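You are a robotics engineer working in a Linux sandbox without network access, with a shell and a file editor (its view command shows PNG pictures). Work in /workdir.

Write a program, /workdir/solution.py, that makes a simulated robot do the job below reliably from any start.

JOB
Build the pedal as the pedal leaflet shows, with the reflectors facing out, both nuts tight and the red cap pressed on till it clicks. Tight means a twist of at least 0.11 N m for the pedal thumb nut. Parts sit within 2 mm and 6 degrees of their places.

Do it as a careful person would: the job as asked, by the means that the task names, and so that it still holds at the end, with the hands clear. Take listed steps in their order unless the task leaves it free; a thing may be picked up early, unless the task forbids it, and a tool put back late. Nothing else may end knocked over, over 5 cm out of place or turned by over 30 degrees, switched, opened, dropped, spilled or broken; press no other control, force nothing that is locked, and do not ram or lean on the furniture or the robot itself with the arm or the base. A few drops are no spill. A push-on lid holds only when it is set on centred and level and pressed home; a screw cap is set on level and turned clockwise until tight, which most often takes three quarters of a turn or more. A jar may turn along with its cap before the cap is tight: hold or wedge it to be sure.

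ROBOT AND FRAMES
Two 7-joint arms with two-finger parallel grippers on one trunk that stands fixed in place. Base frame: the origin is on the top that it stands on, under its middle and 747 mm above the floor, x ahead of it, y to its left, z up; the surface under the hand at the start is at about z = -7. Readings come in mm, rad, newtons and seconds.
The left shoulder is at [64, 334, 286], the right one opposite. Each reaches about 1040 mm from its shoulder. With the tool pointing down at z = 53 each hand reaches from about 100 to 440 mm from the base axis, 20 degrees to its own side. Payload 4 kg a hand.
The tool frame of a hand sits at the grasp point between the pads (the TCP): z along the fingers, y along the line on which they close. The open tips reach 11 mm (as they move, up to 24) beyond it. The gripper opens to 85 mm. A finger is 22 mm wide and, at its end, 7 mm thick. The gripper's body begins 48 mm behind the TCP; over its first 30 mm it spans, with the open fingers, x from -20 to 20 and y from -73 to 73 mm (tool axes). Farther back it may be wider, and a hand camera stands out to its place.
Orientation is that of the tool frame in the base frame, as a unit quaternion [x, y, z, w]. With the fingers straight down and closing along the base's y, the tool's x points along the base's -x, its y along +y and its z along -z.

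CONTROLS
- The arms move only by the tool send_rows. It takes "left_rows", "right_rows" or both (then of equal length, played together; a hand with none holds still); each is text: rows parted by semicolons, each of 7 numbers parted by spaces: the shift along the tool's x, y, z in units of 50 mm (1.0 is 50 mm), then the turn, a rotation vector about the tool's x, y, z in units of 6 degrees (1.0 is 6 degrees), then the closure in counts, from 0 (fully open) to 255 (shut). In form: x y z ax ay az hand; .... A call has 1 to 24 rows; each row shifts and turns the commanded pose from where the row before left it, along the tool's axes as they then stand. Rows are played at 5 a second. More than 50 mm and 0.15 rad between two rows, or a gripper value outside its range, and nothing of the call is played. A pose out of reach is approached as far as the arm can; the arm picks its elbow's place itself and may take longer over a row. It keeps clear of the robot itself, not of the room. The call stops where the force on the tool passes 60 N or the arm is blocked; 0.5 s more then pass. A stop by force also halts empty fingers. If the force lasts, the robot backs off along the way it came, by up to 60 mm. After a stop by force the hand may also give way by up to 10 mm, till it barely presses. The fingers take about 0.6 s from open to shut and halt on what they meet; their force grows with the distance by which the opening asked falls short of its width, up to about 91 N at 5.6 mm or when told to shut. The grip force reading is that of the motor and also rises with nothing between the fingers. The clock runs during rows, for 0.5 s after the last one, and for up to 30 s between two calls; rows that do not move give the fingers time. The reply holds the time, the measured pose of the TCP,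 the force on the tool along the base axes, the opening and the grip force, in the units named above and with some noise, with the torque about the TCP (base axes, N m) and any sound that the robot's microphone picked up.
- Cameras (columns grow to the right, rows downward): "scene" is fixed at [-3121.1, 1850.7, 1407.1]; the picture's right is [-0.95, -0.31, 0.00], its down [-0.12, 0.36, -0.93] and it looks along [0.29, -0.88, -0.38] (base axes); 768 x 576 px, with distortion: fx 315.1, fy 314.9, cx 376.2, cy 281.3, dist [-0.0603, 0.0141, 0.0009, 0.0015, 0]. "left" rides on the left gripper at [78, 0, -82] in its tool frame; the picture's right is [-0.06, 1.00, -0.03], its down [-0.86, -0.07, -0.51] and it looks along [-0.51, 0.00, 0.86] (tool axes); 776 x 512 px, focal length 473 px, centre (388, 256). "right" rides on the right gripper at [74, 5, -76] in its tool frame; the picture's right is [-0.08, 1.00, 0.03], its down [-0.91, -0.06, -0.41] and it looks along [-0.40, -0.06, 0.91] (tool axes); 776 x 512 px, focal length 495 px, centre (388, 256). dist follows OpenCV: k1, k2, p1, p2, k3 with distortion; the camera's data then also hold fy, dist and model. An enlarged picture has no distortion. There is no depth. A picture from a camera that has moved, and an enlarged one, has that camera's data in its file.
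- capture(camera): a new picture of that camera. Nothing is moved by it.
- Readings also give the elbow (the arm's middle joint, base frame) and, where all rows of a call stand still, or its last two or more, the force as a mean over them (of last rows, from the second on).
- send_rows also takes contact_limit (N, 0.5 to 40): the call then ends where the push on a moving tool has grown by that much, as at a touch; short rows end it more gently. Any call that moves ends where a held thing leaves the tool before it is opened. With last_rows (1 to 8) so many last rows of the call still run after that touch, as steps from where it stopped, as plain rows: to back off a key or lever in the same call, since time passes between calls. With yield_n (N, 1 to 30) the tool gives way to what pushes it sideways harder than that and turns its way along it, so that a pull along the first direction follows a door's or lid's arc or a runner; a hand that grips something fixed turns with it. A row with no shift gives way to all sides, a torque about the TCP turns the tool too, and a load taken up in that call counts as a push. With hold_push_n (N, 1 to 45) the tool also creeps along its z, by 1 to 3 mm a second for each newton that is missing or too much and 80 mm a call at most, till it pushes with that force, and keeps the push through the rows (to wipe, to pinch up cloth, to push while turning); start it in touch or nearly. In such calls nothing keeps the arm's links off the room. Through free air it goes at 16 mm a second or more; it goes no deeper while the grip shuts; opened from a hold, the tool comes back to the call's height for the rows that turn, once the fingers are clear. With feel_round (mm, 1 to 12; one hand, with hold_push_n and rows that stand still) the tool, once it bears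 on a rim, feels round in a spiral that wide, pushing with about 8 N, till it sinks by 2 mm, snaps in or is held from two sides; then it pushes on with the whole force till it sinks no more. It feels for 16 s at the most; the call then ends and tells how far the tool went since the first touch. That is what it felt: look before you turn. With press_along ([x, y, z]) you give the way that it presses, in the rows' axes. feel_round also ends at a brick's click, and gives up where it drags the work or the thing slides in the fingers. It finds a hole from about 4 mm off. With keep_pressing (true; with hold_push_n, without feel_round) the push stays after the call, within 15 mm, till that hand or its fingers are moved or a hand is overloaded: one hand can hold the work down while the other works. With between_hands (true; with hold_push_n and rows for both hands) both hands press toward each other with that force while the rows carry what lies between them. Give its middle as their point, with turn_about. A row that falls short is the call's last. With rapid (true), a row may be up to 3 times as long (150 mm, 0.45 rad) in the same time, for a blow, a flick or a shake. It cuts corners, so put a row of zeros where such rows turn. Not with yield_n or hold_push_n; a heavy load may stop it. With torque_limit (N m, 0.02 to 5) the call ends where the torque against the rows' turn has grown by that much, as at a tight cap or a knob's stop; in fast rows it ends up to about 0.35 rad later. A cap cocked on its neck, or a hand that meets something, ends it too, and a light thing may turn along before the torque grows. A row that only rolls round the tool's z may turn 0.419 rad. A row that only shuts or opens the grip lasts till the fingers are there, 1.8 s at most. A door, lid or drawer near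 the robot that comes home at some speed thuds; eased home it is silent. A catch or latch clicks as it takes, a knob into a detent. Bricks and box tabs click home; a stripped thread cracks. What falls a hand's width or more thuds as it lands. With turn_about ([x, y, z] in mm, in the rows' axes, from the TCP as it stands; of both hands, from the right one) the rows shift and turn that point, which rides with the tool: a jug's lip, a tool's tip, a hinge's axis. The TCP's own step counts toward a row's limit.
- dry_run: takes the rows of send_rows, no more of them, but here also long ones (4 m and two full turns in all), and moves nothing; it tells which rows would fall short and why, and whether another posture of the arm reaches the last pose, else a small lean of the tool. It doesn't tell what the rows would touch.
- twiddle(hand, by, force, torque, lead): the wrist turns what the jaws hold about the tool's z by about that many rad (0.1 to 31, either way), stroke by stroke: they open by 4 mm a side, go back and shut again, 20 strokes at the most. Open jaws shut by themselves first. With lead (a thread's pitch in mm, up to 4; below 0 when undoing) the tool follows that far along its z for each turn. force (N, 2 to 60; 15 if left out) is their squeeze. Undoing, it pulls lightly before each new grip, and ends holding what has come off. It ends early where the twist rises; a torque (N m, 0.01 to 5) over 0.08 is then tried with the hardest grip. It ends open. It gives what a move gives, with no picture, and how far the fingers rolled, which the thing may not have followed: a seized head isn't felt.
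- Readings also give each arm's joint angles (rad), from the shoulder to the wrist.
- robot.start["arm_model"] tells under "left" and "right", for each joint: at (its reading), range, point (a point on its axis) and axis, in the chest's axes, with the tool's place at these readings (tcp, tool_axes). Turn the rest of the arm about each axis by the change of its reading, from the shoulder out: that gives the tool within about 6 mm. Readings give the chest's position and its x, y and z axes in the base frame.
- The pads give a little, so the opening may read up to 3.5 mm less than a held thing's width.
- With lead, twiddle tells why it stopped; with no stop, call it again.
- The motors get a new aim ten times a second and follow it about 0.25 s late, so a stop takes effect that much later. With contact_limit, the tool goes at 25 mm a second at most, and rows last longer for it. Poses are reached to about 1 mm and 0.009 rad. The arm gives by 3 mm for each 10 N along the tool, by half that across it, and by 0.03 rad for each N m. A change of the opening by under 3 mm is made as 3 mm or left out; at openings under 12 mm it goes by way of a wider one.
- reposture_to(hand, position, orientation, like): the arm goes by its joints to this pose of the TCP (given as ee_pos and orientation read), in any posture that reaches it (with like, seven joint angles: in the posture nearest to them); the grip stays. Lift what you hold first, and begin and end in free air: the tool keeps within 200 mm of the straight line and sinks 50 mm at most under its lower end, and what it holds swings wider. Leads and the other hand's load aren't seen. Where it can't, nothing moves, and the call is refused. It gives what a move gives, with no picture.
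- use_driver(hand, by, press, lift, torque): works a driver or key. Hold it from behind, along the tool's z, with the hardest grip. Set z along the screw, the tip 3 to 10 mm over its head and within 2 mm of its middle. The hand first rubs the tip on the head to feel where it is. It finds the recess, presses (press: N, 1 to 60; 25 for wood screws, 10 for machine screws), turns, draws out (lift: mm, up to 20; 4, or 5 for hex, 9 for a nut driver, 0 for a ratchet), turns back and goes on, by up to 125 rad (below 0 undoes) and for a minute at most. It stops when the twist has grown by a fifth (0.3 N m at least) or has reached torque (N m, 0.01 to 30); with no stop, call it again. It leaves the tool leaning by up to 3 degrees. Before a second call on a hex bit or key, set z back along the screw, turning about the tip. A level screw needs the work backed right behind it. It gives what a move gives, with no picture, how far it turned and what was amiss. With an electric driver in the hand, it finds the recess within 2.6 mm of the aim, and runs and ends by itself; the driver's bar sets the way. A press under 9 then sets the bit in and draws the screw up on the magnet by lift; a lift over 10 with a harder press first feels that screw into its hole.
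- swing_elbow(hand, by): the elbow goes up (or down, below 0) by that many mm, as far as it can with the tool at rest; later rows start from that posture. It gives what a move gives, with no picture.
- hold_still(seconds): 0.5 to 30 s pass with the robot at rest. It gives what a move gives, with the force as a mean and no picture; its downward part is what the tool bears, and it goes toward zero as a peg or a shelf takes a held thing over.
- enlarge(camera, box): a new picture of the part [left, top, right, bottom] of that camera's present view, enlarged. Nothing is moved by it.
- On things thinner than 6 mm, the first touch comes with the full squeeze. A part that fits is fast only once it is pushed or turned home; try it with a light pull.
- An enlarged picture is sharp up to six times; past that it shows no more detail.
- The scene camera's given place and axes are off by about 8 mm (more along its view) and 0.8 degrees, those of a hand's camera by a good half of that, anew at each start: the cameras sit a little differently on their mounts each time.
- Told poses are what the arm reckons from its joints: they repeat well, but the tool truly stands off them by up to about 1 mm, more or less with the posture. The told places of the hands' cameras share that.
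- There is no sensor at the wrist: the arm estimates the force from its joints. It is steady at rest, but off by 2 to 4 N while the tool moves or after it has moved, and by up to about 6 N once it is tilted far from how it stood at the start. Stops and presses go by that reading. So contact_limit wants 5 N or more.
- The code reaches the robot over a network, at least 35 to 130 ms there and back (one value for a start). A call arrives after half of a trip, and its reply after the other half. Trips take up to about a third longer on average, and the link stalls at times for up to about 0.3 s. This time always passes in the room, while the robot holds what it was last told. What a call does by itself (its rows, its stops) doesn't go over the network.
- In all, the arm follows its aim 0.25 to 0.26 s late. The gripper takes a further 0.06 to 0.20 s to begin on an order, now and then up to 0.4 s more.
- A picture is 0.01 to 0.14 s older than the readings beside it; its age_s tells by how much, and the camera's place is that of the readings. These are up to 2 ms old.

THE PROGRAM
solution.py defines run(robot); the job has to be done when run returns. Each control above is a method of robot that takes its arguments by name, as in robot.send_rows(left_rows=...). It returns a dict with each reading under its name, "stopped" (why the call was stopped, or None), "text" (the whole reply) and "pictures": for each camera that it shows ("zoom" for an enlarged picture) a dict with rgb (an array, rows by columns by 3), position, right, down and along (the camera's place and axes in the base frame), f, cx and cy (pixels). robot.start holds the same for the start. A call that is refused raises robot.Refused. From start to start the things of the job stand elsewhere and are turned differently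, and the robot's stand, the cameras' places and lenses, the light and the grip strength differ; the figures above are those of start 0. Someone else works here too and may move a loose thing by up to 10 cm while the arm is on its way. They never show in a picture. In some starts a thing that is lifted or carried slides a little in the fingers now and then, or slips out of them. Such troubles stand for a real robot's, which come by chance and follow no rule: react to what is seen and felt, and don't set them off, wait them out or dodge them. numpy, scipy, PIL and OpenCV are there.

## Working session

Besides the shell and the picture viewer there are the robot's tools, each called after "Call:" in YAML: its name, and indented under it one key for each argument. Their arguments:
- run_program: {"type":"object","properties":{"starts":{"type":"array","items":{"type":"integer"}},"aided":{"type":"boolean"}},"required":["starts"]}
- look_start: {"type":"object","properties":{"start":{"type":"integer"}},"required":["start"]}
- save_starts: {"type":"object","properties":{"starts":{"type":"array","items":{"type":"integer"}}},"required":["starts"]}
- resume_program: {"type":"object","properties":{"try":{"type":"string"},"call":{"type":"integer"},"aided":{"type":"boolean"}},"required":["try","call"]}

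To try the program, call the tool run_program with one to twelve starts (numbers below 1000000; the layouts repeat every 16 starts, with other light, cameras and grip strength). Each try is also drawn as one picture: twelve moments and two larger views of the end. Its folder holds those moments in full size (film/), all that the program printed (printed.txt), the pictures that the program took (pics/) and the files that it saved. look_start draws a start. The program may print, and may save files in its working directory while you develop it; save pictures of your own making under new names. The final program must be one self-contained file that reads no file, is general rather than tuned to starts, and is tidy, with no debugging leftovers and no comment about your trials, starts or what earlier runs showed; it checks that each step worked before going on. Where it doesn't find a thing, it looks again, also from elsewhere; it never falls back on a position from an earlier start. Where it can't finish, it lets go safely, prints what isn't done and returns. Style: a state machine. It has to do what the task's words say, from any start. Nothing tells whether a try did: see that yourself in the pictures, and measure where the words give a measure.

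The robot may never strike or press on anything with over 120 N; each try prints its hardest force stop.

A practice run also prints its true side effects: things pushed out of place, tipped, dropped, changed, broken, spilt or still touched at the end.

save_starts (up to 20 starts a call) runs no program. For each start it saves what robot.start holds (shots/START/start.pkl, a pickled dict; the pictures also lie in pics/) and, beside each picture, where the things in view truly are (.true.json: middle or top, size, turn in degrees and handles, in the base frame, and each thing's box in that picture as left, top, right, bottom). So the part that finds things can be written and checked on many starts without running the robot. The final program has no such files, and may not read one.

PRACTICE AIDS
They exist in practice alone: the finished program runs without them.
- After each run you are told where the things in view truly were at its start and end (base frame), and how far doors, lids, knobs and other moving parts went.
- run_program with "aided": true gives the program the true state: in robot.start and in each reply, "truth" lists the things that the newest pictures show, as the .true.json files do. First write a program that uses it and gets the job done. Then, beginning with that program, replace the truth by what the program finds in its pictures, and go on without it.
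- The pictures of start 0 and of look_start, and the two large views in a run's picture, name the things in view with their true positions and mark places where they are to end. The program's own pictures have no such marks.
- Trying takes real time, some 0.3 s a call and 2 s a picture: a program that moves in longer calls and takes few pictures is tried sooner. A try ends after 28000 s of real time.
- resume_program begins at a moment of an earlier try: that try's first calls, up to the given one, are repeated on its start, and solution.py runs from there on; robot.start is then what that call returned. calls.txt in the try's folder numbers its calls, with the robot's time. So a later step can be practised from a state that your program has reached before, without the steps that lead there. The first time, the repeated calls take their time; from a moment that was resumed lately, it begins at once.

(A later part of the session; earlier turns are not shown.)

```bash
cd /workdir && ls && wc -l src/*.py && cat src/a_geom.py src/b_shapes.py
```

```text
C3.npy
CAL.pkl
dev.py
devtail.py
dv.py
ed.py
exp1.py
exp2.py
lib0.py
mont.py
old
pics
plot.py
poses3.pkl
runs
shots
solution.py
src
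start0
t1.py
t2.py
t3.py
v
  175 src/a_geom.py
  204 src/b_shapes.py
  236 src/c_fit.py
  207 src/d_hand.py
  175 src/e_find.py
  173 src/f_bench.py
  201 src/g_plan.py
 1371 total
import enum
import functools
import itertools

import cv2
import numpy as np
from scipy.spatial.transform import Rotation

# --------------------------------------------------------------------------- frames

X, Y, Z = np.eye(3)


def unit(v):
    return v / (np.linalg.norm(v, axis=-1, keepdims=True) + 1e-12)


def wrap(degrees, period=360.0):
    return (degrees + period / 2) % period - period / 2


def ramp(value, low, high):
    return np.clip((value - low) / (high - low), 0, 1)


def spin(degrees):
    """The rotation matrix of a rotation vector given in degrees."""
    return cv2.Rodrigues(np.radians(np.asarray(degrees, float)))[0]


def unspin(rotation):
    return Rotation.from_matrix(rotation).as_rotvec(degrees=True)


def frame(place=(0, 0, 0), rotation=None):
    pose = np.eye(4)
    pose[:3, 3] = place
    if rotation is not None:
        pose[:3, :3] = rotation
    return pose


def turn(degrees):
    return frame(rotation=spin(degrees))


def grow(scale):
    return np.diag([scale, scale, scale, 1.0])


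def raised(pose, height):
    return frame(height * Z) @ pose


def carry(pose, points):
    return np.asarray(points, float) @ pose[:3, :3].T + pose[:3, 3]


def bearing_of(vector):
    return np.degrees(np.arctan2(vector[1], vector[0]))


def angle_between(a, b):
    return np.degrees(np.arccos(np.clip(unit(a) @ unit(b), -1, 1)))


def swing_onto(start, goal):
    """The least rotation that lays one direction on another."""
    return spin(unit(np.cross(start, goal)) * angle_between(start, goal))


def halfway(a, b):
    return frame((a[:3, 3] + b[:3, 3]) / 2, a[:3, :3] @ spin(unspin(a[:3, :3].T @ b[:3, :3]) / 2))


inv = np.linalg.inv

# --------------------------------------------------------------------------- shapes


def circle(radius, x=0.0, y=0.0, sides=40):
    angles = np.arange(sides) * 2 * np.pi / sides
    return np.c_[x + radius * np.cos(angles), y + radius * np.sin(angles)]


def rectangle(x0, x1, y0, y1):
    return np.array([[x0, y0], [x1, y0], [x1, y1], [x0, y1]], float)


def stadium(length, width):
    angles = np.linspace(-np.pi / 2, np.pi / 2, 15)
    end = np.c_[(length - width) / 2 + width / 2 * np.cos(angles), width / 2 * np.sin(angles)]
    return np.r_[end, -end]


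class Shape:
    """A rigid thing: points along its edges, and the convex solids that can hide them."""

    def __init__(self, spacing):
        self.spacing = spacing
        self.points, self.tangents, self.side_a, self.side_b = (np.zeros((0, 3)) for _ in range(4))
        self.crease = np.zeros(0)
        self.solids, self.corners = [], []

    def edge(self, start, end, side_a, side_b, crease=1.0):
        """An edge between two faces; crease is its weight where it is not on the outline."""
        start, end = np.asarray(start, float), np.asarray(end, float)
        count = max(1, round(np.linalg.norm(end - start) / self.spacing))
        along = (np.arange(count)[:, None] + 0.5) / count
        self.points = np.r_[self.points, start + along * (end - start)]
        self.tangents = np.r_[self.tangents, [unit(end - start)] * count]
        self.side_a = np.r_[self.side_a, [side_a] * count]
        self.side_b = np.r_[self.side_b, [side_b] * count]
        self.crease = np.r_[self.crease, [crease] * count]
        return self

    def mark(self, outline, z, facing=1, weight=1.0):
        """A closed line on a level face: a hole's rim or a change of colour."""
        for a, b in zip(outline, np.roll(outline, -1, 0)):
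            self.edge([*a, z], [*b, z], facing * Z, facing * Z, weight)
        return self

    @staticmethod
    def walls(outline, z0, z1, top):
        low = np.c_[outline, np.full(len(outline), z0)]
        high = np.c_[outline if top is None else top, np.full(len(outline), z1)]
        return low, high, unit(np.cross(np.roll(low, -1, 0) - low, high - low))

    def wire(self, outline, z0, z1, top=None, creases=(1.0, 1.0, 1.0)):
        """The edges of a prism or frustum; creases weigh its foot, side and top edges."""
        low, high, normals = self.walls(outline, z0, z1, top)
        for i in range(len(low)):
            if creases[0] is not None:
                self.edge(low[i - 1], low[i], normals[i - 1], -Z, creases[0])
            if creases[2] is not None:
                self.edge(high[i - 1], high[i], normals[i - 1], Z, creases[2])
            sharp = normals[i - 1] @ normals[i] < 0.8
            self.edge(low[i], high[i], normals[i - 1], normals[i], creases[1] * sharp)
        return self

    def bulk(self, outline, z0, z1, top=None):
        low, high, normals = self.walls(outline, z0, z1, top)
        self.corners.append(np.r_[low, high])
        self.solids.append(np.r_[np.c_[normals, -np.sum(normals * low, 1)],
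                                 [[0, 0, -1, z0], [0, 0, 1, -z1]]])
        return self

    def solid(self, outline, z0, z1, top=None, creases=(1.0, 1.0, 1.0)):
        return self.wire(outline, z0, z1, top, creases).bulk(outline, z0, z1, top)

    def weights(self, eye):
        """How well each edge point should show from the eye, hiding aside."""
        rays = eye - self.points
        a = np.sum(rays * self.side_a, 1) > 0
        b = np.sum(rays * self.side_b, 1) > 0
        return np.where(a != b, 1.0, self.crease * (a & b))

    def hides(self, points, eye, margin):
        """Which of the points the solids, swollen by the margin, hide from the eye."""
        hidden = np.zeros(len(points), bool)
        for planes in self.solids:
            at_point = points @ planes[:, :3].T + planes[:, 3] - margin
            at_eye = planes[:, :3] @ eye + planes[:, 3] - margin
            change = at_point - at_eye
            crossing = at_point / np.where(np.abs(change) < 1e-9, 1e-9, change)
            enter = np.where(at_point > 0, np.where(at_eye > 0, 2, crossing), 0).max(1)
            leave = np.where((at_eye > 0) & (at_point <= 0), crossing, 1).min(1)
            hidden |= enter < leave
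        return hidden

    def distance(self, points):
        """A lower bound of the points' distances from the solids; negative inside."""
        return np.min([(points @ p[:, :3].T + p[:, 3]).max(1) for p in self.solids], 0)


# --------------------------------------------------------------------------- the kit
# Nominal sizes in mm; the kit's common scale is measured. A part's frame stands on its
# underside, on the axis of its hole. The jig's frame lies on the lower plate, x along the rods.

ROD_X, SLOT_X = 28.0, 11.3
ROD_TOP, SPINDLE_TOP, BODY_TOP, PLATE_TOP = 78.3, 75.6, 64.0, 67.0
JIG_RISE, FOOT_HEIGHT, BOARD_THICKNESS = 41.2, 19.6, 12.0
BOARD_OUTLINE = rectangle(-360, 360, -110, 110)
FOOT_OUTLINE = rectangle(-64.7, 64.7, -44.7, 44.7)


def bearing_shape():
    shape = Shape(1.5).solid(circle(9.5), 0.5, 6.0, creases=(0.2, 0, 0.2))
    for radius in (8.28, 6.46):
        shape.mark(circle(radius), 6.5, 1, 2.0).mark(circle(radius), 0, -1, 2.0)
    return shape


def barrel_shape():
    shape = Shape(2.5).solid(circle(12.45), 0.6, 63.4, creases=(0.7, 0, 0.7))
    for radius, weight in ((11.9, 0.3), (10.3, 0.6)):
        shape.mark(circle(radius), 64, 1, weight).mark(circle(radius), 0, -1, weight)
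    return shape


def block_shape():
    half = np.array([(-11, -10), (15.2, -10), (15.2, -4.6), (13.45, -4.6), (13.45, -6.4), (9.15, -6.4)])
    shape = Shape(1.5).wire(np.r_[half, half[::-1] * [1, -1]], 0, 64, creases=(0.4, 0.2, 0.4))
    shape.bulk(rectangle(-11, 9.15, -10, 10), 0, 64)
    for y0, y1, lip0, lip1 in ((-10, -6.4, -10, -4.6), (6.4, 10, 4.6, 10)):
        shape.bulk(rectangle(0, 15.2, y0, y1), 0, 64).bulk(rectangle(13.45, 15.2, lip0, lip1), 0, 64)
    hole = rectangle(-2.85, 2.85, -2.85, 2.85)
    return shape.mark(hole, 64).mark(hole, 0, -1)


def reflector_shape():
    return Shape(1.2).solid(rectangle(-1.75, 1.75, -5.95, 5.95), 0.1, 61.9, creases=(0.2, 0.1, 0.2))


def plate_shape():
    shape = Shape(2.0).solid(stadium(90, 24), 0, 3, creases=(0.5, 0, 0.5))
    for hole in (circle(5.25, sides=20), circle(2.8, -ROD_X, sides=16), circle(2.8, ROD_X, sides=16)):
        shape.mark(hole, 3).mark(hole, 0, -1)
    return shape


def nut_shape():
    shape = Shape(1.5).solid(circle(6.3), 0, 3.6, creases=(0.5, 0, None))
    shape.solid(circle(9.2), 3.5, 13.4, creases=(0.4, 0, 0)).mark(circle(8.68), 14, 1, 0.8)
    return shape.mark(circle(3.67, sides=24), 14).mark(circle(3.2, sides=24), 0, -1)


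def cap_shape():
    shape = Shape(1.5).solid(circle(9), 0, 12, creases=(0.4, 0, 0))
    shape.solid(circle(9), 12, 14, circle(7.6), creases=(None, 0, 0.4))
    return shape.mark(circle(5.1, sides=24), 0, -1)


def jig_shape():
    shape = Shape(3.0).solid(stadium(90, 24), -3, 0, creases=(0, 0, 1))
    shape.solid(circle(4.87), 0, 73.8, creases=(0, 0, 0))
    shape.solid(circle(4.87, sides=24), 73.8, SPINDLE_TOP, circle(3.7, sides=24), creases=(None, 0, 0.5))
    for x in (-ROD_X, ROD_X):
        shape.solid(rectangle(x - 2.5, x + 2.5, -2.5, 2.5), 0, 63.6, creases=(0, 0.3, 0.3))
        shape.solid(circle(2.5, x, sides=20), 63.5, 76.6, creases=(None, 0, 0))
        shape.solid(circle(2.5, x, sides=12), 76.6, ROD_TOP, circle(1.5, x, sides=12), creases=(None, 0, 1))
    shape.spacing = 6.0
    return shape.solid(FOOT_OUTLINE, -JIG_RISE, FOOT_HEIGHT - JIG_RISE, creases=(0, 0, 0.4))


AMBER, RED, BLACK, BLUE, NAVY = range(5)


class Kind:
    """A sort of thing: its shape, the ways it can lie, and its colour with points that show it.

    A way to lie is a turn from upright, with the period of its look about the vertical (0: round).
    It is held at the height hold, with the finger tips bite beyond. A reversible thing is the same
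    upside down."""

    def __init__(self, name, shape, ways, hold=0.0, bite=0.0, colour=None, core=(), reversible=True):
        self.name, self.shape, self.hold, self.bite = name, shape, hold, bite
        self.colour, self.core, self.reversible = colour, np.reshape(core, (-1, 3)), reversible
        self.ways = [(turn(tip), period) for tip, period in ways]
        self.period = ways[0][1]
        self.low, self.high = shape.points.min(0), shape.points.max(0)
        self.size = self.high - self.low
        self.centre = (self.low + self.high) / 2
        self.middle = self.centre * Z
        self.tall = self.size[2] > 40


def layers_of(outline, heights):
    return [(x, y, z) for x, y in outline for z in heights]


UPRIGHT, OVER, ON_BACK, ON_FRONT, ON_SIDE = 0 * X, 180 * X, -90 * Y, 90 * Y, 90 * X
EITHER_WAY_UP = [(UPRIGHT, 0), (OVER, 0), (ON_SIDE, 360)]
BEARING = Kind("bearing", bearing_shape(), [(UPRIGHT, 0), (ON_SIDE, 180)], hold=3.25, bite=3.0,
               colour=NAVY, core=layers_of(circle(7.4, sides=12), [6.5]))
BARREL = Kind("barrel", barrel_shape(), [(UPRIGHT, 0), (ON_SIDE, 180)], hold=54, bite=10)
BLOCK = Kind("tread block", block_shape(), [(UPRIGHT, 360), (ON_BACK, 180), (ON_FRONT, 180), (ON_SIDE, 360)],
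             hold=54, bite=10, colour=BLACK, core=layers_of(rectangle(-8, 12, -7.5, 7.5), [4, 22, 42, 60, 62]))
REFLECTOR = Kind("reflector", reflector_shape(), [(UPRIGHT, 180), (ON_BACK, 180), (ON_SIDE, 180)],
                 hold=54, bite=8, colour=AMBER, core=layers_of([(0, -4), (0, 4)], [4, 14, 24, 34, 43, 52, 59]))
PLATE = Kind("end plate", plate_shape(), [(UPRIGHT, 180)], hold=1.5, bite=3.5)
NUT = Kind("thumb nut", nut_shape(), EITHER_WAY_UP, hold=8.5, bite=5,
           colour=AMBER, core=layers_of(circle(6.3, sides=10), [10]), reversible=False)
CAP = Kind("red cap", cap_shape(), EITHER_WAY_UP, hold=7, bite=4.5,
           colour=RED, core=layers_of(circle(6.3, sides=10), [7]), reversible=False)
JIG = Kind("jig", jig_shape(), [(UPRIGHT, 180)], colour=BLUE, reversible=False,
           core=layers_of([(x, y) for x in (-55, -20, 20, 55) for y in (-34, 34)], [FOOT_HEIGHT - JIG_RISE]))
BOARD = Shape(14.0).solid(BOARD_OUTLINE, -BOARD_THICKNESS, 0, creases=(0, 0, 0))

# The wooden pegs, rests and holders that are fixed to the board: outline, height and what rests on top.
FIXTURES = ([(circle(8, x, -75), 8.0, BEARING) for x in (160, 230)]
            + [(rectangle(x - 4, x + 4, 40, 80), 12.0, PLATE) for x in (211, 249)]
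            + [(rectangle(x - 10, x + 10, 10.5, 39.5), 16.0, None) for x in (-280, -190)])


class Step:
    """One part to fit. x and z give its seat in the jig's frame. Its underside meets the jig at the
    height entry and slides freely down to rest. Fingers that press it stand straddle apart."""

    def __init__(self, title, kind, x, z, entry, straddle, rest=None):
        self.title, self.kind, self.x, self.z, self.straddle = title, kind, x, z, straddle
        self.entry, self.rest = entry, z if rest is None else rest


LEAFLET = [
    Step("lower bearing", BEARING, 0, 0, SPINDLE_TOP, 13),
    Step("barrel", BARREL, 0, 0, SPINDLE_TOP, 15),
    Step("upper bearing", BEARING, 0, 57.4, SPINDLE_TOP, 13),
    Step("first tread block", BLOCK, ROD_X, 0, ROD_TOP, 12),
    Step("second tread block", BLOCK, -ROD_X, 0, ROD_TOP, 12),
    Step("first reflector", REFLECTOR, ROD_X + SLOT_X, 0, BODY_TOP, 0),
    Step("second reflector", REFLECTOR, -ROD_X - SLOT_X, 0, BODY_TOP, 0),
    Step("end plate", PLATE, 0, BODY_TOP, ROD_TOP, 14),
    Step("first thumb nut", NUT, ROD_X, PLATE_TOP, ROD_TOP, 26, rest=71.5),
    Step("second thumb nut", NUT, -ROD_X, PLATE_TOP, ROD_TOP, 26, rest=71.5),
    Step("red cap", CAP, 0, PLATE_TOP, SPINDLE_TOP, 0, rest=72.0),
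]

# --------------------------------------------------------------------------- the gripper


def tip_reach(gap):
    """How far the finger tips stand beyond the TCP; they swing on 57.5 mm links."""
    return -33.3 + np.sqrt(57.5 ** 2 - (gap / 2 - 5.5) ** 2)


def finger_boxes(gap):
    """One finger as boxes in the tool frame: half width in x, then the spans in y and z."""
    y, tip = gap / 2, tip_reach(gap)
    return [(11, y, y + 6.6, tip - 37, tip - 2), (8.5, y, y + 6.6, tip - 37, tip),
            (8, y + 6, y + 13.5, tip - 40, tip - 6), (19.5, y + 1, y + 15, tip - 58, tip - 37.5),
            (14, y + 1, y + 32, tip - 58, tip - 40), (20, 0.6 * y, 0.5 * y + 52, -55, tip - 54)]


@functools.lru_cache(maxsize=None)
def jaws_shape(gap):
    shape = Shape(5.0).bulk(rectangle(-20, 20, -70, 70), -95, -48)
    for half, y0, y1, z0, z1 in finger_boxes(gap):
        shape.bulk(rectangle(-half, half, y0, y1), z0, z1).bulk(rectangle(-half, half, -y1, -y0), z0, z1)
    return shape


def box_points(low, high, spacing):
    """Points all over the faces of a box."""
    axes = [np.linspace(a, b, 1 + int(np.ceil((b - a) / spacing))) for a, b in zip(low, high)]
    points = np.stack(np.meshgrid(*axes), -1).reshape(-1, 3)
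    return points[np.any((points == low) | (points == high), 1)]


@functools.lru_cache(maxsize=None)
def finger_points(gaps):
    """Points on both fingers at each of these openings."""
    one = np.concatenate([box_points((-half, y0, z0), (half, y1, z1), 4.0)
                          for gap in gaps for half, y0, y1, z0, z1 in finger_boxes(gap)[:3]])
    return np.r_[one, one * [1, -1, 1]]


@functools.lru_cache(maxsize=None)
def body_points(gap):
    """Points on the knuckles, the palm, the camera and the wrist."""
    knuckle = np.concatenate([box_points((-half, y0, z0), (half, y1, z1), 12.0)
                              for half, y0, y1, z0, z1 in finger_boxes(gap)[3:]])
    wrist = layers_of(circle(45, sides=20), np.arange(-78, -350, -15)) + layers_of(circle(32, sides=14), [-78])
    return np.r_[knuckle, knuckle * [1, -1, 1], box_points((-20, -40, -50), (20, 40, -48), 12.0),
                 box_points((50, -46, -115), (102, 46, -70), 14.0), wrist]


def strip_shape():
    """The light flank of a finger pad that faces the camera, from the middle of the pad's tip."""
    shape = Shape(1.0)
    for y in (-2.5, 2.5):
        shape.edge([11, y, -36], [11, y, -11], X, X)
    shape.spacing = 0.25
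    return shape.edge([11, -2, -36.7], [11, 2, -36.7], X, X).edge([10.3, -2, -1.7], [10.3, 2, -1.7], X, X)


STRIP = strip_shape()
```

```bash
cd /workdir && cat src/c_fit.py src/d_hand.py
```

```text
# --------------------------------------------------------------------------- pictures and edge fitting


class View:
    """One picture of a hand camera. The hand's correction turns the told camera into the true one."""

    def __init__(self, picture, hand, gap):
        self.hand, self.gap = hand, gap
        self.rgb = np.ascontiguousarray(picture["rgb"])
        self.focal = float(picture["f"])
        self.centre = np.array([picture["cx"], picture["cy"]], float) - 0.5
        self.size = np.array(self.rgb.shape[1::-1])
        self.told = camera_pose(picture)
        self.tone = np.log(cv2.GaussianBlur(self.rgb.astype(np.float32), (0, 0), 0.7) + 40)

    @property
    def camera(self):
        return self.told @ self.hand.correction

    @property
    def tool(self):
        return self.told @ inv(self.hand.told_mount)

    def pixels(self, in_camera):
        return self.centre + self.focal * in_camera[..., :2] / np.maximum(in_camera[..., 2:], 1.0)

    def project(self, points):
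        return self.pixels(carry(inv(self.camera), points))

    def holds(self, pixels, border=3):
        return np.all((pixels > border) & (pixels < self.size - 1 - border), -1)

    def fingers(self):
        return jaws_shape(round(self.gap * 2) / 2), self.tool

    def shows(self, points):
        """Which points of the base frame lie in the picture and clear of the fingers."""
        jaws, tool = self.fingers()
        hidden = jaws.hides(carry(inv(tool), points), self.hand.mount[:3, 3], 1.0)
        return self.holds(self.project(points)) & ~hidden


def camera_pose(picture):
    axes = np.array([picture["right"], picture["down"], picture["along"]], float).T
    return frame(picture["position"], Rotation.from_matrix(axes).as_matrix())


def sample(image, pixels):
    return cv2.remap(image, pixels.astype(np.float32), None, cv2.INTER_LINEAR,
                     borderMode=cv2.BORDER_REPLICATE)


class Sight:
    """A shape in one view; place(x) gives its pose in the camera for the unknowns x."""

    def __init__(self, view, shape, place, screens=()):
        self.view, self.shape, self.place = view, shape, place
        self.screens = [(other, inv(pose) @ view.camera) for other, pose in screens]

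    def visible(self, x):
        pose = self.place(x)
        eye = inv(pose)[:3, 3]
        weights = self.shape.weights(eye)
        chosen = np.flatnonzero(weights)
        points = carry(pose, self.shape.points[chosen])
        tangents = unit(self.shape.tangents[chosen] @ pose[:3, :3].T)
        across = np.linalg.norm(np.cross(tangents, unit(points)), axis=1)
        keep = (points[:, 2] > 20) & self.view.holds(self.view.pixels(points), 6) & (across > 0.15)
        keep &= ~self.shape.hides(self.shape.points[chosen], eye, -0.05)
        for other, from_camera in self.screens:
            keep &= ~other.hides(carry(from_camera, points), from_camera[:3, 3], 0.4)
        return chosen[keep], (weights[chosen] * across)[keep]

    def scan(self, x, sigma, offsets):
        """Edge strength across each visible edge point, at offsets given in mm at the thing.

        Returns the strengths, how each point moves across its edge with x (mm per sigma),
        the points' weights and the size of a pixel there."""
        chosen, weights = self.visible(x)
        if len(chosen) < 3:
            return None
        view, own = self.view, self.shape.points[chosen]
        pose = self.place(x)
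        points = carry(pose, own)
        pixels, grain = view.pixels(points), points[:, 2] / view.focal
        along = unit(view.pixels(carry(pose, own + 0.1 * self.shape.tangents[chosen])) - pixels)
        normal = along[:, ::-1] * [1, -1]
        moved = [view.pixels(carry(self.place(x + 0.01 * step), own)) - pixels for step in np.diag(sigma)]
        slopes = 100 * np.sum(np.array(moved) * normal, 2).T * grain[:, None]
        line = pixels[:, None] + (offsets / grain[:, None])[..., None] * normal[:, None]
        half = np.maximum(1.0, 0.7 * (offsets[1] - offsets[0]) / grain)[:, None, None] * normal[:, None]
        rise = sum(sample(view.tone, line + half + k * along[:, None])
                   - sample(view.tone, line - half + k * along[:, None]) for k in (-1.5, 0, 1.5)) / 3
        drift = sample(view.tone, line + along[:, None]) - sample(view.tone, line - along[:, None])
        return np.maximum(contrast(rise) - contrast(drift), 0), slopes, weights, grain


def contrast(change):
    """The size of a change of tone; a change of hue counts double, as shadows have little of it."""
    grey = change.mean(-1, keepdims=True)
    return np.sqrt(grey[..., 0] ** 2 + 4 * np.mean((change - grey) ** 2, -1))


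def scan_all(sights, x, sigma, offsets):
    scans = [s for s in (sight.scan(x, sigma, offsets) for sight in sights) if s is not None]
    return [np.concatenate(part) for part in zip(*scans)] if scans else None


def search_step(sights, x, sigma, reach):
    """The change of x, within about reach mm, that lays the most edge points on edges."""
    offsets = np.linspace(-1.4 * reach, 1.4 * reach, 57)
    scan = scan_all(sights, x, sigma, offsets)
    if scan is None:
        return np.zeros(len(x))
    strength, slopes, weights, _ = (part[::1 + len(scan[0]) // 500] for part in scan)
    merit = (strength / (strength + 0.1) * weights[:, None]).astype(np.float32)
    merit[:, [0, -1]] = merit.mean(1, keepdims=True)
    random = np.random.default_rng(0)
    stiffness = np.eye(len(x)) + slopes.T @ slopes / len(slopes) * len(x) * (1.6 / reach) ** 2
    spread = np.linalg.cholesky(inv(stiffness))
    best, rows = np.zeros((1, len(x))), np.arange(len(merit))
    for width, blur in ((1.0, 2.0), (0.4, 1.2), (0.15, 0.7)):
        tries = best[random.integers(len(best), size=900)] + width * random.normal(size=(900, len(x))) @ spread.T
        tries = np.r_[best, tries]
        columns = np.rint((tries @ slopes.T - offsets[0]) / (offsets[1] - offsets[0]))
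        soft = cv2.GaussianBlur(merit, (13, 1), blur)
        scores = soft[rows, np.clip(columns, 0, len(offsets) - 1).astype(int)].mean(1)
        best = tries[np.argsort(0.001 * np.sum(tries ** 2, 1) - scores)[:12]]
    return best[0] * sigma


def nearest_edges(strength, offsets, expected, tolerance):
    """For each edge point, the offset and strength of the likeliest edge near the expected offset."""
    before, here, after = strength[:, :-2], strength[:, 1:-1], strength[:, 2:]
    peak = (here >= before) & (here > after)
    shift = np.clip(0.5 * (before - after) / np.minimum(before - 2 * here + after, -1e-9), -0.5, 0.5)
    place = offsets[1:-1] + shift * (offsets[1] - offsets[0])
    merit = peak * here / (here + 0.3) * np.exp(-0.5 * ((place - expected[:, None]) / tolerance[:, None]) ** 2)
    pick = np.arange(len(merit)), merit.argmax(1)
    return place[pick], here[pick] * peak[pick]


def fit(sights, guess, sigma, reach, start=None):
    """Fit the unknowns to the edges in the pictures. Returns them and the share of edges found."""
    guess, sigma = np.array(guess, float), np.array(sigma, float)
    x = np.array(guess if start is None else start, float)
    while reach > 0.9:
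        x += search_step(sights, x, sigma, reach)
        reach /= 3
    quality, doubt = 0.0, 0.15 if len({sight.view for sight in sights}) == 1 else 0.35
    for slack in (2.0, 1.0):
        grain = max(np.linalg.norm(carry(s.place(x), s.shape.points.mean(0))) / s.view.focal for s in sights)
        offsets = np.linspace(-1, 1, 49) * max(1.2, 5 * grain)
        scan = scan_all(sights, x, sigma, offsets)
        if scan is None:
            return x, 0.0
        strength, slopes, weights, grains = scan
        tolerance = slack * np.hypot(doubt, 0.8 * grains)
        step = np.zeros(len(x))
        for _ in range(5):
            place, found = nearest_edges(strength, offsets, slopes @ step, tolerance)
            agree = found ** 2 / (found ** 2 + 0.05 ** 2) / (1 + ((place - slopes @ step) / tolerance) ** 4)
            trust = 0.3 * weights * agree / tolerance ** 2
            step = np.linalg.solve((slopes.T * trust) @ slopes + np.eye(len(x)),
                                   slopes.T @ (trust * place) - (x - guess) / sigma)
        x += step * sigma
        quality = np.sum(weights * agree) / (np.sum(weights) + 5)
    return x, quality


def nudged(pose, x, pivot=(0, 0, 0)):
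    """The pose shifted by x[:3] and turned about its own pivot by x[3:6], along the outer axes."""
    middle = carry(pose, pivot)
    return frame(middle + x[:3], spin(x[3:6])) @ frame(-middle) @ pose


def fit_pose(views, shape, pose, sigma, reach, screens=(), pivot=(0, 0, 0), scale=1.0, axes=np.eye(4)):
    """Refine a thing's pose; sigma counts along the given axes. Returns the pose and the fit's quality."""
    local = inv(axes) @ pose

    def place(x, back):
        return back @ nudged(local, x, pivot) @ grow(scale)

    sights = [Sight(view, shape, functools.partial(place, back=inv(view.camera) @ axes), [view.fingers(), *screens])
              for view in views]
    x, quality = fit(sights, np.zeros(6), np.maximum(sigma, 1e-3), reach)
    return axes @ nudged(local, x, pivot), quality


CAMERA_SIGMA = np.array([3.0, 3.0, 6.0, 0.3, 0.3, 0.3])


def correction_of(x):
    return frame(x[:3], spin(x[3:6]))


def finger_sights(views):
    """Both finger pads in each view. The unknowns correct the camera, then each view's opening."""
    def place(x, index, side):
        gap = views[index].gap + x[6 + index]
        mount = views[index].hand.told_mount @ correction_of(x)
        return inv(mount) @ frame([0, side * (gap / 2 + 3.95), tip_reach(gap)])

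    sights = [Sight(view, STRIP, functools.partial(place, index=index, side=side))
              for index, view in enumerate(views) for side in (-1, 1)]
    return sights, np.r_[CAMERA_SIGMA, [0.25] * len(views)]


def fit_camera_to_fingers(views):
    """Where a hand's camera truly sits, from pictures of its own fingers at several openings."""
    sights, sigma = finger_sights(views)
    starts = [np.r_[0, down, along, np.zeros(len(sigma) - 3)] for down in (0, -4, 4) for along in (0, -6, 6, -13, 13)]
    x, _ = max((fit(sights, 0 * sigma, sigma, 8, start) for start in starts), key=lambda result: result[1])
    return correction_of(x)


def fit_camera_to_bench(finger_views, views, board, jig, scale):
    """Fit a hand's camera, the board, the jig and the kit's scale together. Returns them and the quality."""
    sights, sigma = finger_sights(finger_views)
    first = len(sigma)
    sigma = np.r_[sigma, [2, 2, 2, 1e-3, 1e-3, 0.3], [2, 2, 2, 1e-3, 1e-3, 1], 0.005]

    def place(x, view, pose, at):
        return inv(view.told @ correction_of(x)) @ nudged(pose, x[at:]) @ grow(x[-1])

    for view in views:
        sights += [Sight(view, BOARD, functools.partial(place, view=view, pose=board, at=first),
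                         [view.fingers(), (JIG.shape, jig @ grow(scale))]),
                   Sight(view, JIG.shape, functools.partial(place, view=view, pose=jig, at=first + 6),
                         [view.fingers()])]
    guess = np.r_[np.zeros(len(sigma) - 1), scale]
    known = views[0].hand.correction
    x = np.r_[known[:3, 3], unspin(known[:3, :3]), guess[6:]]
    for reach in (2.5, 0, 0):
        x, quality = fit(sights, guess, sigma, reach, x)
    return correction_of(x), nudged(board, x[first:]), nudged(jig, x[first + 6:]), x[-1], quality
# --------------------------------------------------------------------------- the arms

WRIST_BACK, UPPER_ARM, FOREARM = 309.5, 420.8, 314.4


def tool_rotation(heading, pitch=0.0):
    """Fingers down with the camera toward the heading; pitch swings the fingers toward the camera."""
    return spin(heading * Z) @ np.diag([1.0, -1.0, -1.0]) @ spin(pitch * Y)


def heading_of(pose):
    return bearing_of(np.cross(Z, pose[:3, 1]))


def counts_of(gap):
    return int(np.clip(round(255 * (1 - gap / 85.0)), 0, 255))


class Trouble(Exception):
    """A step did not go as planned."""


class Hand:
    """One arm with its gripper and camera. aim is the commanded pose, pose the measured one."""

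    def __init__(self, robot, name):
        self.robot, self.name = robot, name
        self.side = 1 if name == "left" else -1
        start = robot.start
        foot, shoulder = np.array(start["arm_model"][name]["point"][:2]) + start["chest position"]
        self.shoulder = np.array([foot[0], foot[1], shoulder[2]])
        self.read(start)
        self.aim, self.readings = self.pose, 1
        self.counts = counts_of(self.gap)
        self.told_mount = inv(self.pose) @ camera_pose(start["pictures"][name])
        self.focal = float(start["pictures"][name]["f"])
        self.correction, self.white = np.eye(4), np.full(3, 130.0)
        self.parking = frame([140, self.side * 640, 330], tool_rotation(self.side * 75))

    # ---- readings

    def read(self, reply):
        self.reply = reply
        rotation = Rotation.from_quat(reply[self.name + "_orientation"]).as_matrix()
        self.pose = frame(reply[self.name + "_ee_pos"], rotation)
        self.force = np.array(reply[self.name + "_wrist_force"], float)
        self.gap = float(reply[self.name + "_finger_gap"])
        self.squeeze = float(reply[self.name + "_gripper_force"])
        self.joints = np.array(reply[self.name + "_joint angles"], float)
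        return reply

    @property
    def mount(self):
        return self.told_mount @ self.correction

    def capture(self):
        return View(self.robot.capture(camera=self.name)["pictures"][self.name], self, self.gap)

    def zoom(self, points):
        """An enlarged picture that holds these points of the base frame."""
        seen = carry(inv(self.pose @ self.mount), points)
        size = np.array([776.0, 512.0])
        pixels = np.clip(size / 2 + self.focal * seen[:, :2] / np.maximum(seen[:, 2:], 1), 0, size)
        span = size * np.clip(np.max((np.ptp(pixels, axis=0) + 24) / size), 1 / 5, 1)
        corner = np.clip((pixels.min(0) + pixels.max(0) - span) / 2, 0, size - span)
        box = [int(v) for v in (*corner, *(corner + span))]
        return View(self.robot.enlarge(camera=self.name, box=box)["pictures"]["zoom"], self, self.gap)

    # ---- kinematics

    def wrist(self, pose):
        """Where the wrist is from the shoulder."""
        return pose[:3, 3] - WRIST_BACK * pose[:3, 2] - self.shoulder

    def posture(self, pose):
        """The joint angles for a tool pose, with the elbow up."""
        reach = self.wrist(pose)
        length, outward = np.linalg.norm(reach), unit(reach * [1, 1, 0])
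        hinge = np.array([-outward[1], outward[0], 0])
        bend = np.arccos(np.clip((length ** 2 - UPPER_ARM ** 2 - FOREARM ** 2) / (2 * UPPER_ARM * FOREARM), -1, 1))
        lean = np.arccos(reach[2] / length) - np.arctan2(FOREARM * np.sin(bend), UPPER_ARM + FOREARM * np.cos(bend))
        forearm = np.sin(lean + bend) * outward + np.cos(lean + bend) * Z
        inward = np.cos(lean + bend) * outward - np.sin(lean + bend) * Z
        fingers = pose[:3, 2]
        return np.array([-self.side * np.arctan2(outward[1], outward[0]), lean, 0.0, bend,
                         self.side * np.arctan2(fingers @ hinge, fingers @ inward),
                         np.arccos(np.clip(fingers @ forearm, -1, 1)),
                         -self.side * np.arctan2(forearm @ pose[:3, 1], forearm @ pose[:3, 0])])

    def strain(self, pose):
        """A cost that grows toward the ends of the arm's range, and is infinite beyond them."""
        length = np.linalg.norm(self.wrist(pose))
        swivel, _, _, _, twist, bend, roll = np.abs(np.degrees(self.posture(pose)))
        if not 252 < length < 718 or swivel > 150 or twist > 120 or not 8 < bend < 112 or roll > 162:
            return np.inf
        return (8 * ramp(length, 280, 252) + 10 * ramp(length, 640, 718) + 8 * ramp(twist, 60, 120)
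                + 8 * ramp(bend, 30, 8) + 8 * ramp(bend, 95, 112) + 10 * ramp(roll, 110, 162) + roll / 60)

    def wound_heading(self, pose, roll=0.0):
        """The tool's heading, counted so that the wrist's last joint is nearest to that angle."""
        middle = bearing_of(self.wrist(pose)) - self.side * np.degrees(roll)
        return middle + wrap(heading_of(pose) - middle)

    def route(self, goals, step):
        """Poses from the aim through the goals, one for each row. The wrist never winds through its stop."""
        poses, start, heading = [], self.aim, self.wound_heading(self.aim, self.joints[6])
        for goal in goals:
            sweep = wrap(heading_of(goal) - heading)
            if abs(sweep) > 10:
                sweep = self.wound_heading(goal) - heading
            lean = tool_rotation(heading).T @ start[:3, :3]
            swing = unspin(lean.T @ tool_rotation(heading + sweep).T @ goal[:3, :3])
            shift = goal[:3, 3] - start[:3, 3]
            count = np.ceil(max(np.linalg.norm(shift) / step, (np.linalg.norm(swing) + abs(sweep)) / 8, 1e-6))
            poses += [frame(start[:3, 3] + t * shift, tool_rotation(heading + t * sweep) @ lean @ spin(t * swing))
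                      for t in np.arange(1, count + 1) / count]
            start, heading = goal, heading + sweep
        return poses

    # ---- motion

    def rows(self, poses):
        rows, last = [], self.aim
        for pose in poses:
            change = inv(last) @ pose
            numbers = [*(change[:3, 3] / 50), *(unspin(change[:3, :3]) / 6)]
            rows.append(" ".join(f"{v:.6f}" for v in numbers) + f" {self.counts}")
            last = pose
        return {self.name + "_rows": "; ".join(rows)}

    def play(self, poses, **options):
        """Play one row for each pose. Returns why the robot stopped, or None."""
        for first in range(0, len(poses), 24):
            batch = poses[first:first + 24]
            reply = self.read(self.robot.send_rows(**self.rows(batch), **options))
            self.aim = batch[-1]
            if reply["stopped"] or "hold_push_n" in options:
                self.forget_aim()
            if reply["stopped"]:
                return reply["stopped"]
        return None

    def forget_aim(self):
        self.aim, self.readings = self.pose, 0

    def miss(self, goal):
        """How far the tool stands from a pose, in mm, with 1 mm for each degree."""
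        change = inv(goal) @ self.pose
        return np.linalg.norm(change[:3, 3]) + np.linalg.norm(unspin(change[:3, :3]))

    def go(self, *goals, step=40.0, **options):
        """Move through free air. Each arrival also sharpens the estimate of the commanded pose."""
        stopped = self.play(self.route(goals, step) + [goals[-1]], **options)
        if stopped:
            raise Trouble(f"the {self.name} arm was stopped on its way: {stopped}")
        for _ in range(3):
            self.readings = min(self.readings + 1, 4) if self.miss(goals[-1]) < 3 else 1
            change = inv(self.aim) @ self.pose
            self.aim = self.aim @ frame(change[:3, 3] / self.readings, spin(unspin(change[:3, :3]) / self.readings))
            if self.miss(goals[-1]) < 3:
                return
            if self.miss(goals[-1]) > 25:
                break
            self.play(self.route(goals[-1:], 10.0) + [goals[-1]])
        raise Trouble(f"the {self.name} arm fell short of its aim")

    def try_out(self, goals):
        """Ask the robot whether it could follow this way."""
        poses = self.route(goals, 200.0)
        keep = np.unique(np.linspace(0, len(poses) - 1, 24).round().astype(int))
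        if "every row is in reach" not in self.robot.dry_run(**self.rows([poses[i] for i in keep]))["text"]:
            raise Trouble(f"the {self.name} arm can't follow the planned way")

    def approach(self, goal, step, limit):
        """Move till the goal or a touch. Returns whether something was touched."""
        before = self.force
        stopped = self.play(self.route([goal], step), contact_limit=limit)
        return bool(stopped) or np.linalg.norm(self.force - before) > limit

    def push_down(self, force, seconds, **options):
        """Press straight down where the tool stands."""
        down = [float(v) for v in -self.aim[2, :3]]
        return self.play([self.aim] * round(5 * seconds), hold_push_n=force, press_along=down, **options)

    def open_to(self, gap):
        if self.counts != counts_of(gap):
            self.counts = counts_of(gap)
            self.play([self.aim])

    def grips(self, width):
        return self.squeeze > 8 and width - 3.3 < self.gap < width + 2.5

    def twiddle(self, **options):
        reply = self.read(self.robot.twiddle(hand=self.name, **options))
        self.counts = counts_of(self.gap)
        self.forget_aim()
        return reply

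    def is_twisted(self):
        return abs(self.joints[0]) > 2.5 or abs(self.joints[2]) > 2.0 or abs(self.joints[4]) > 2.0

    def untwist(self):
        """Go by the joints to the plain elbow-up posture at the parking place."""
        self.read(self.robot.reposture_to(
            hand=self.name, position=self.parking[:3, 3].tolist(), like=self.posture(self.parking).tolist(),
            orientation=Rotation.from_matrix(self.parking[:3, :3]).as_quat().tolist()))
        self.forget_aim()
```

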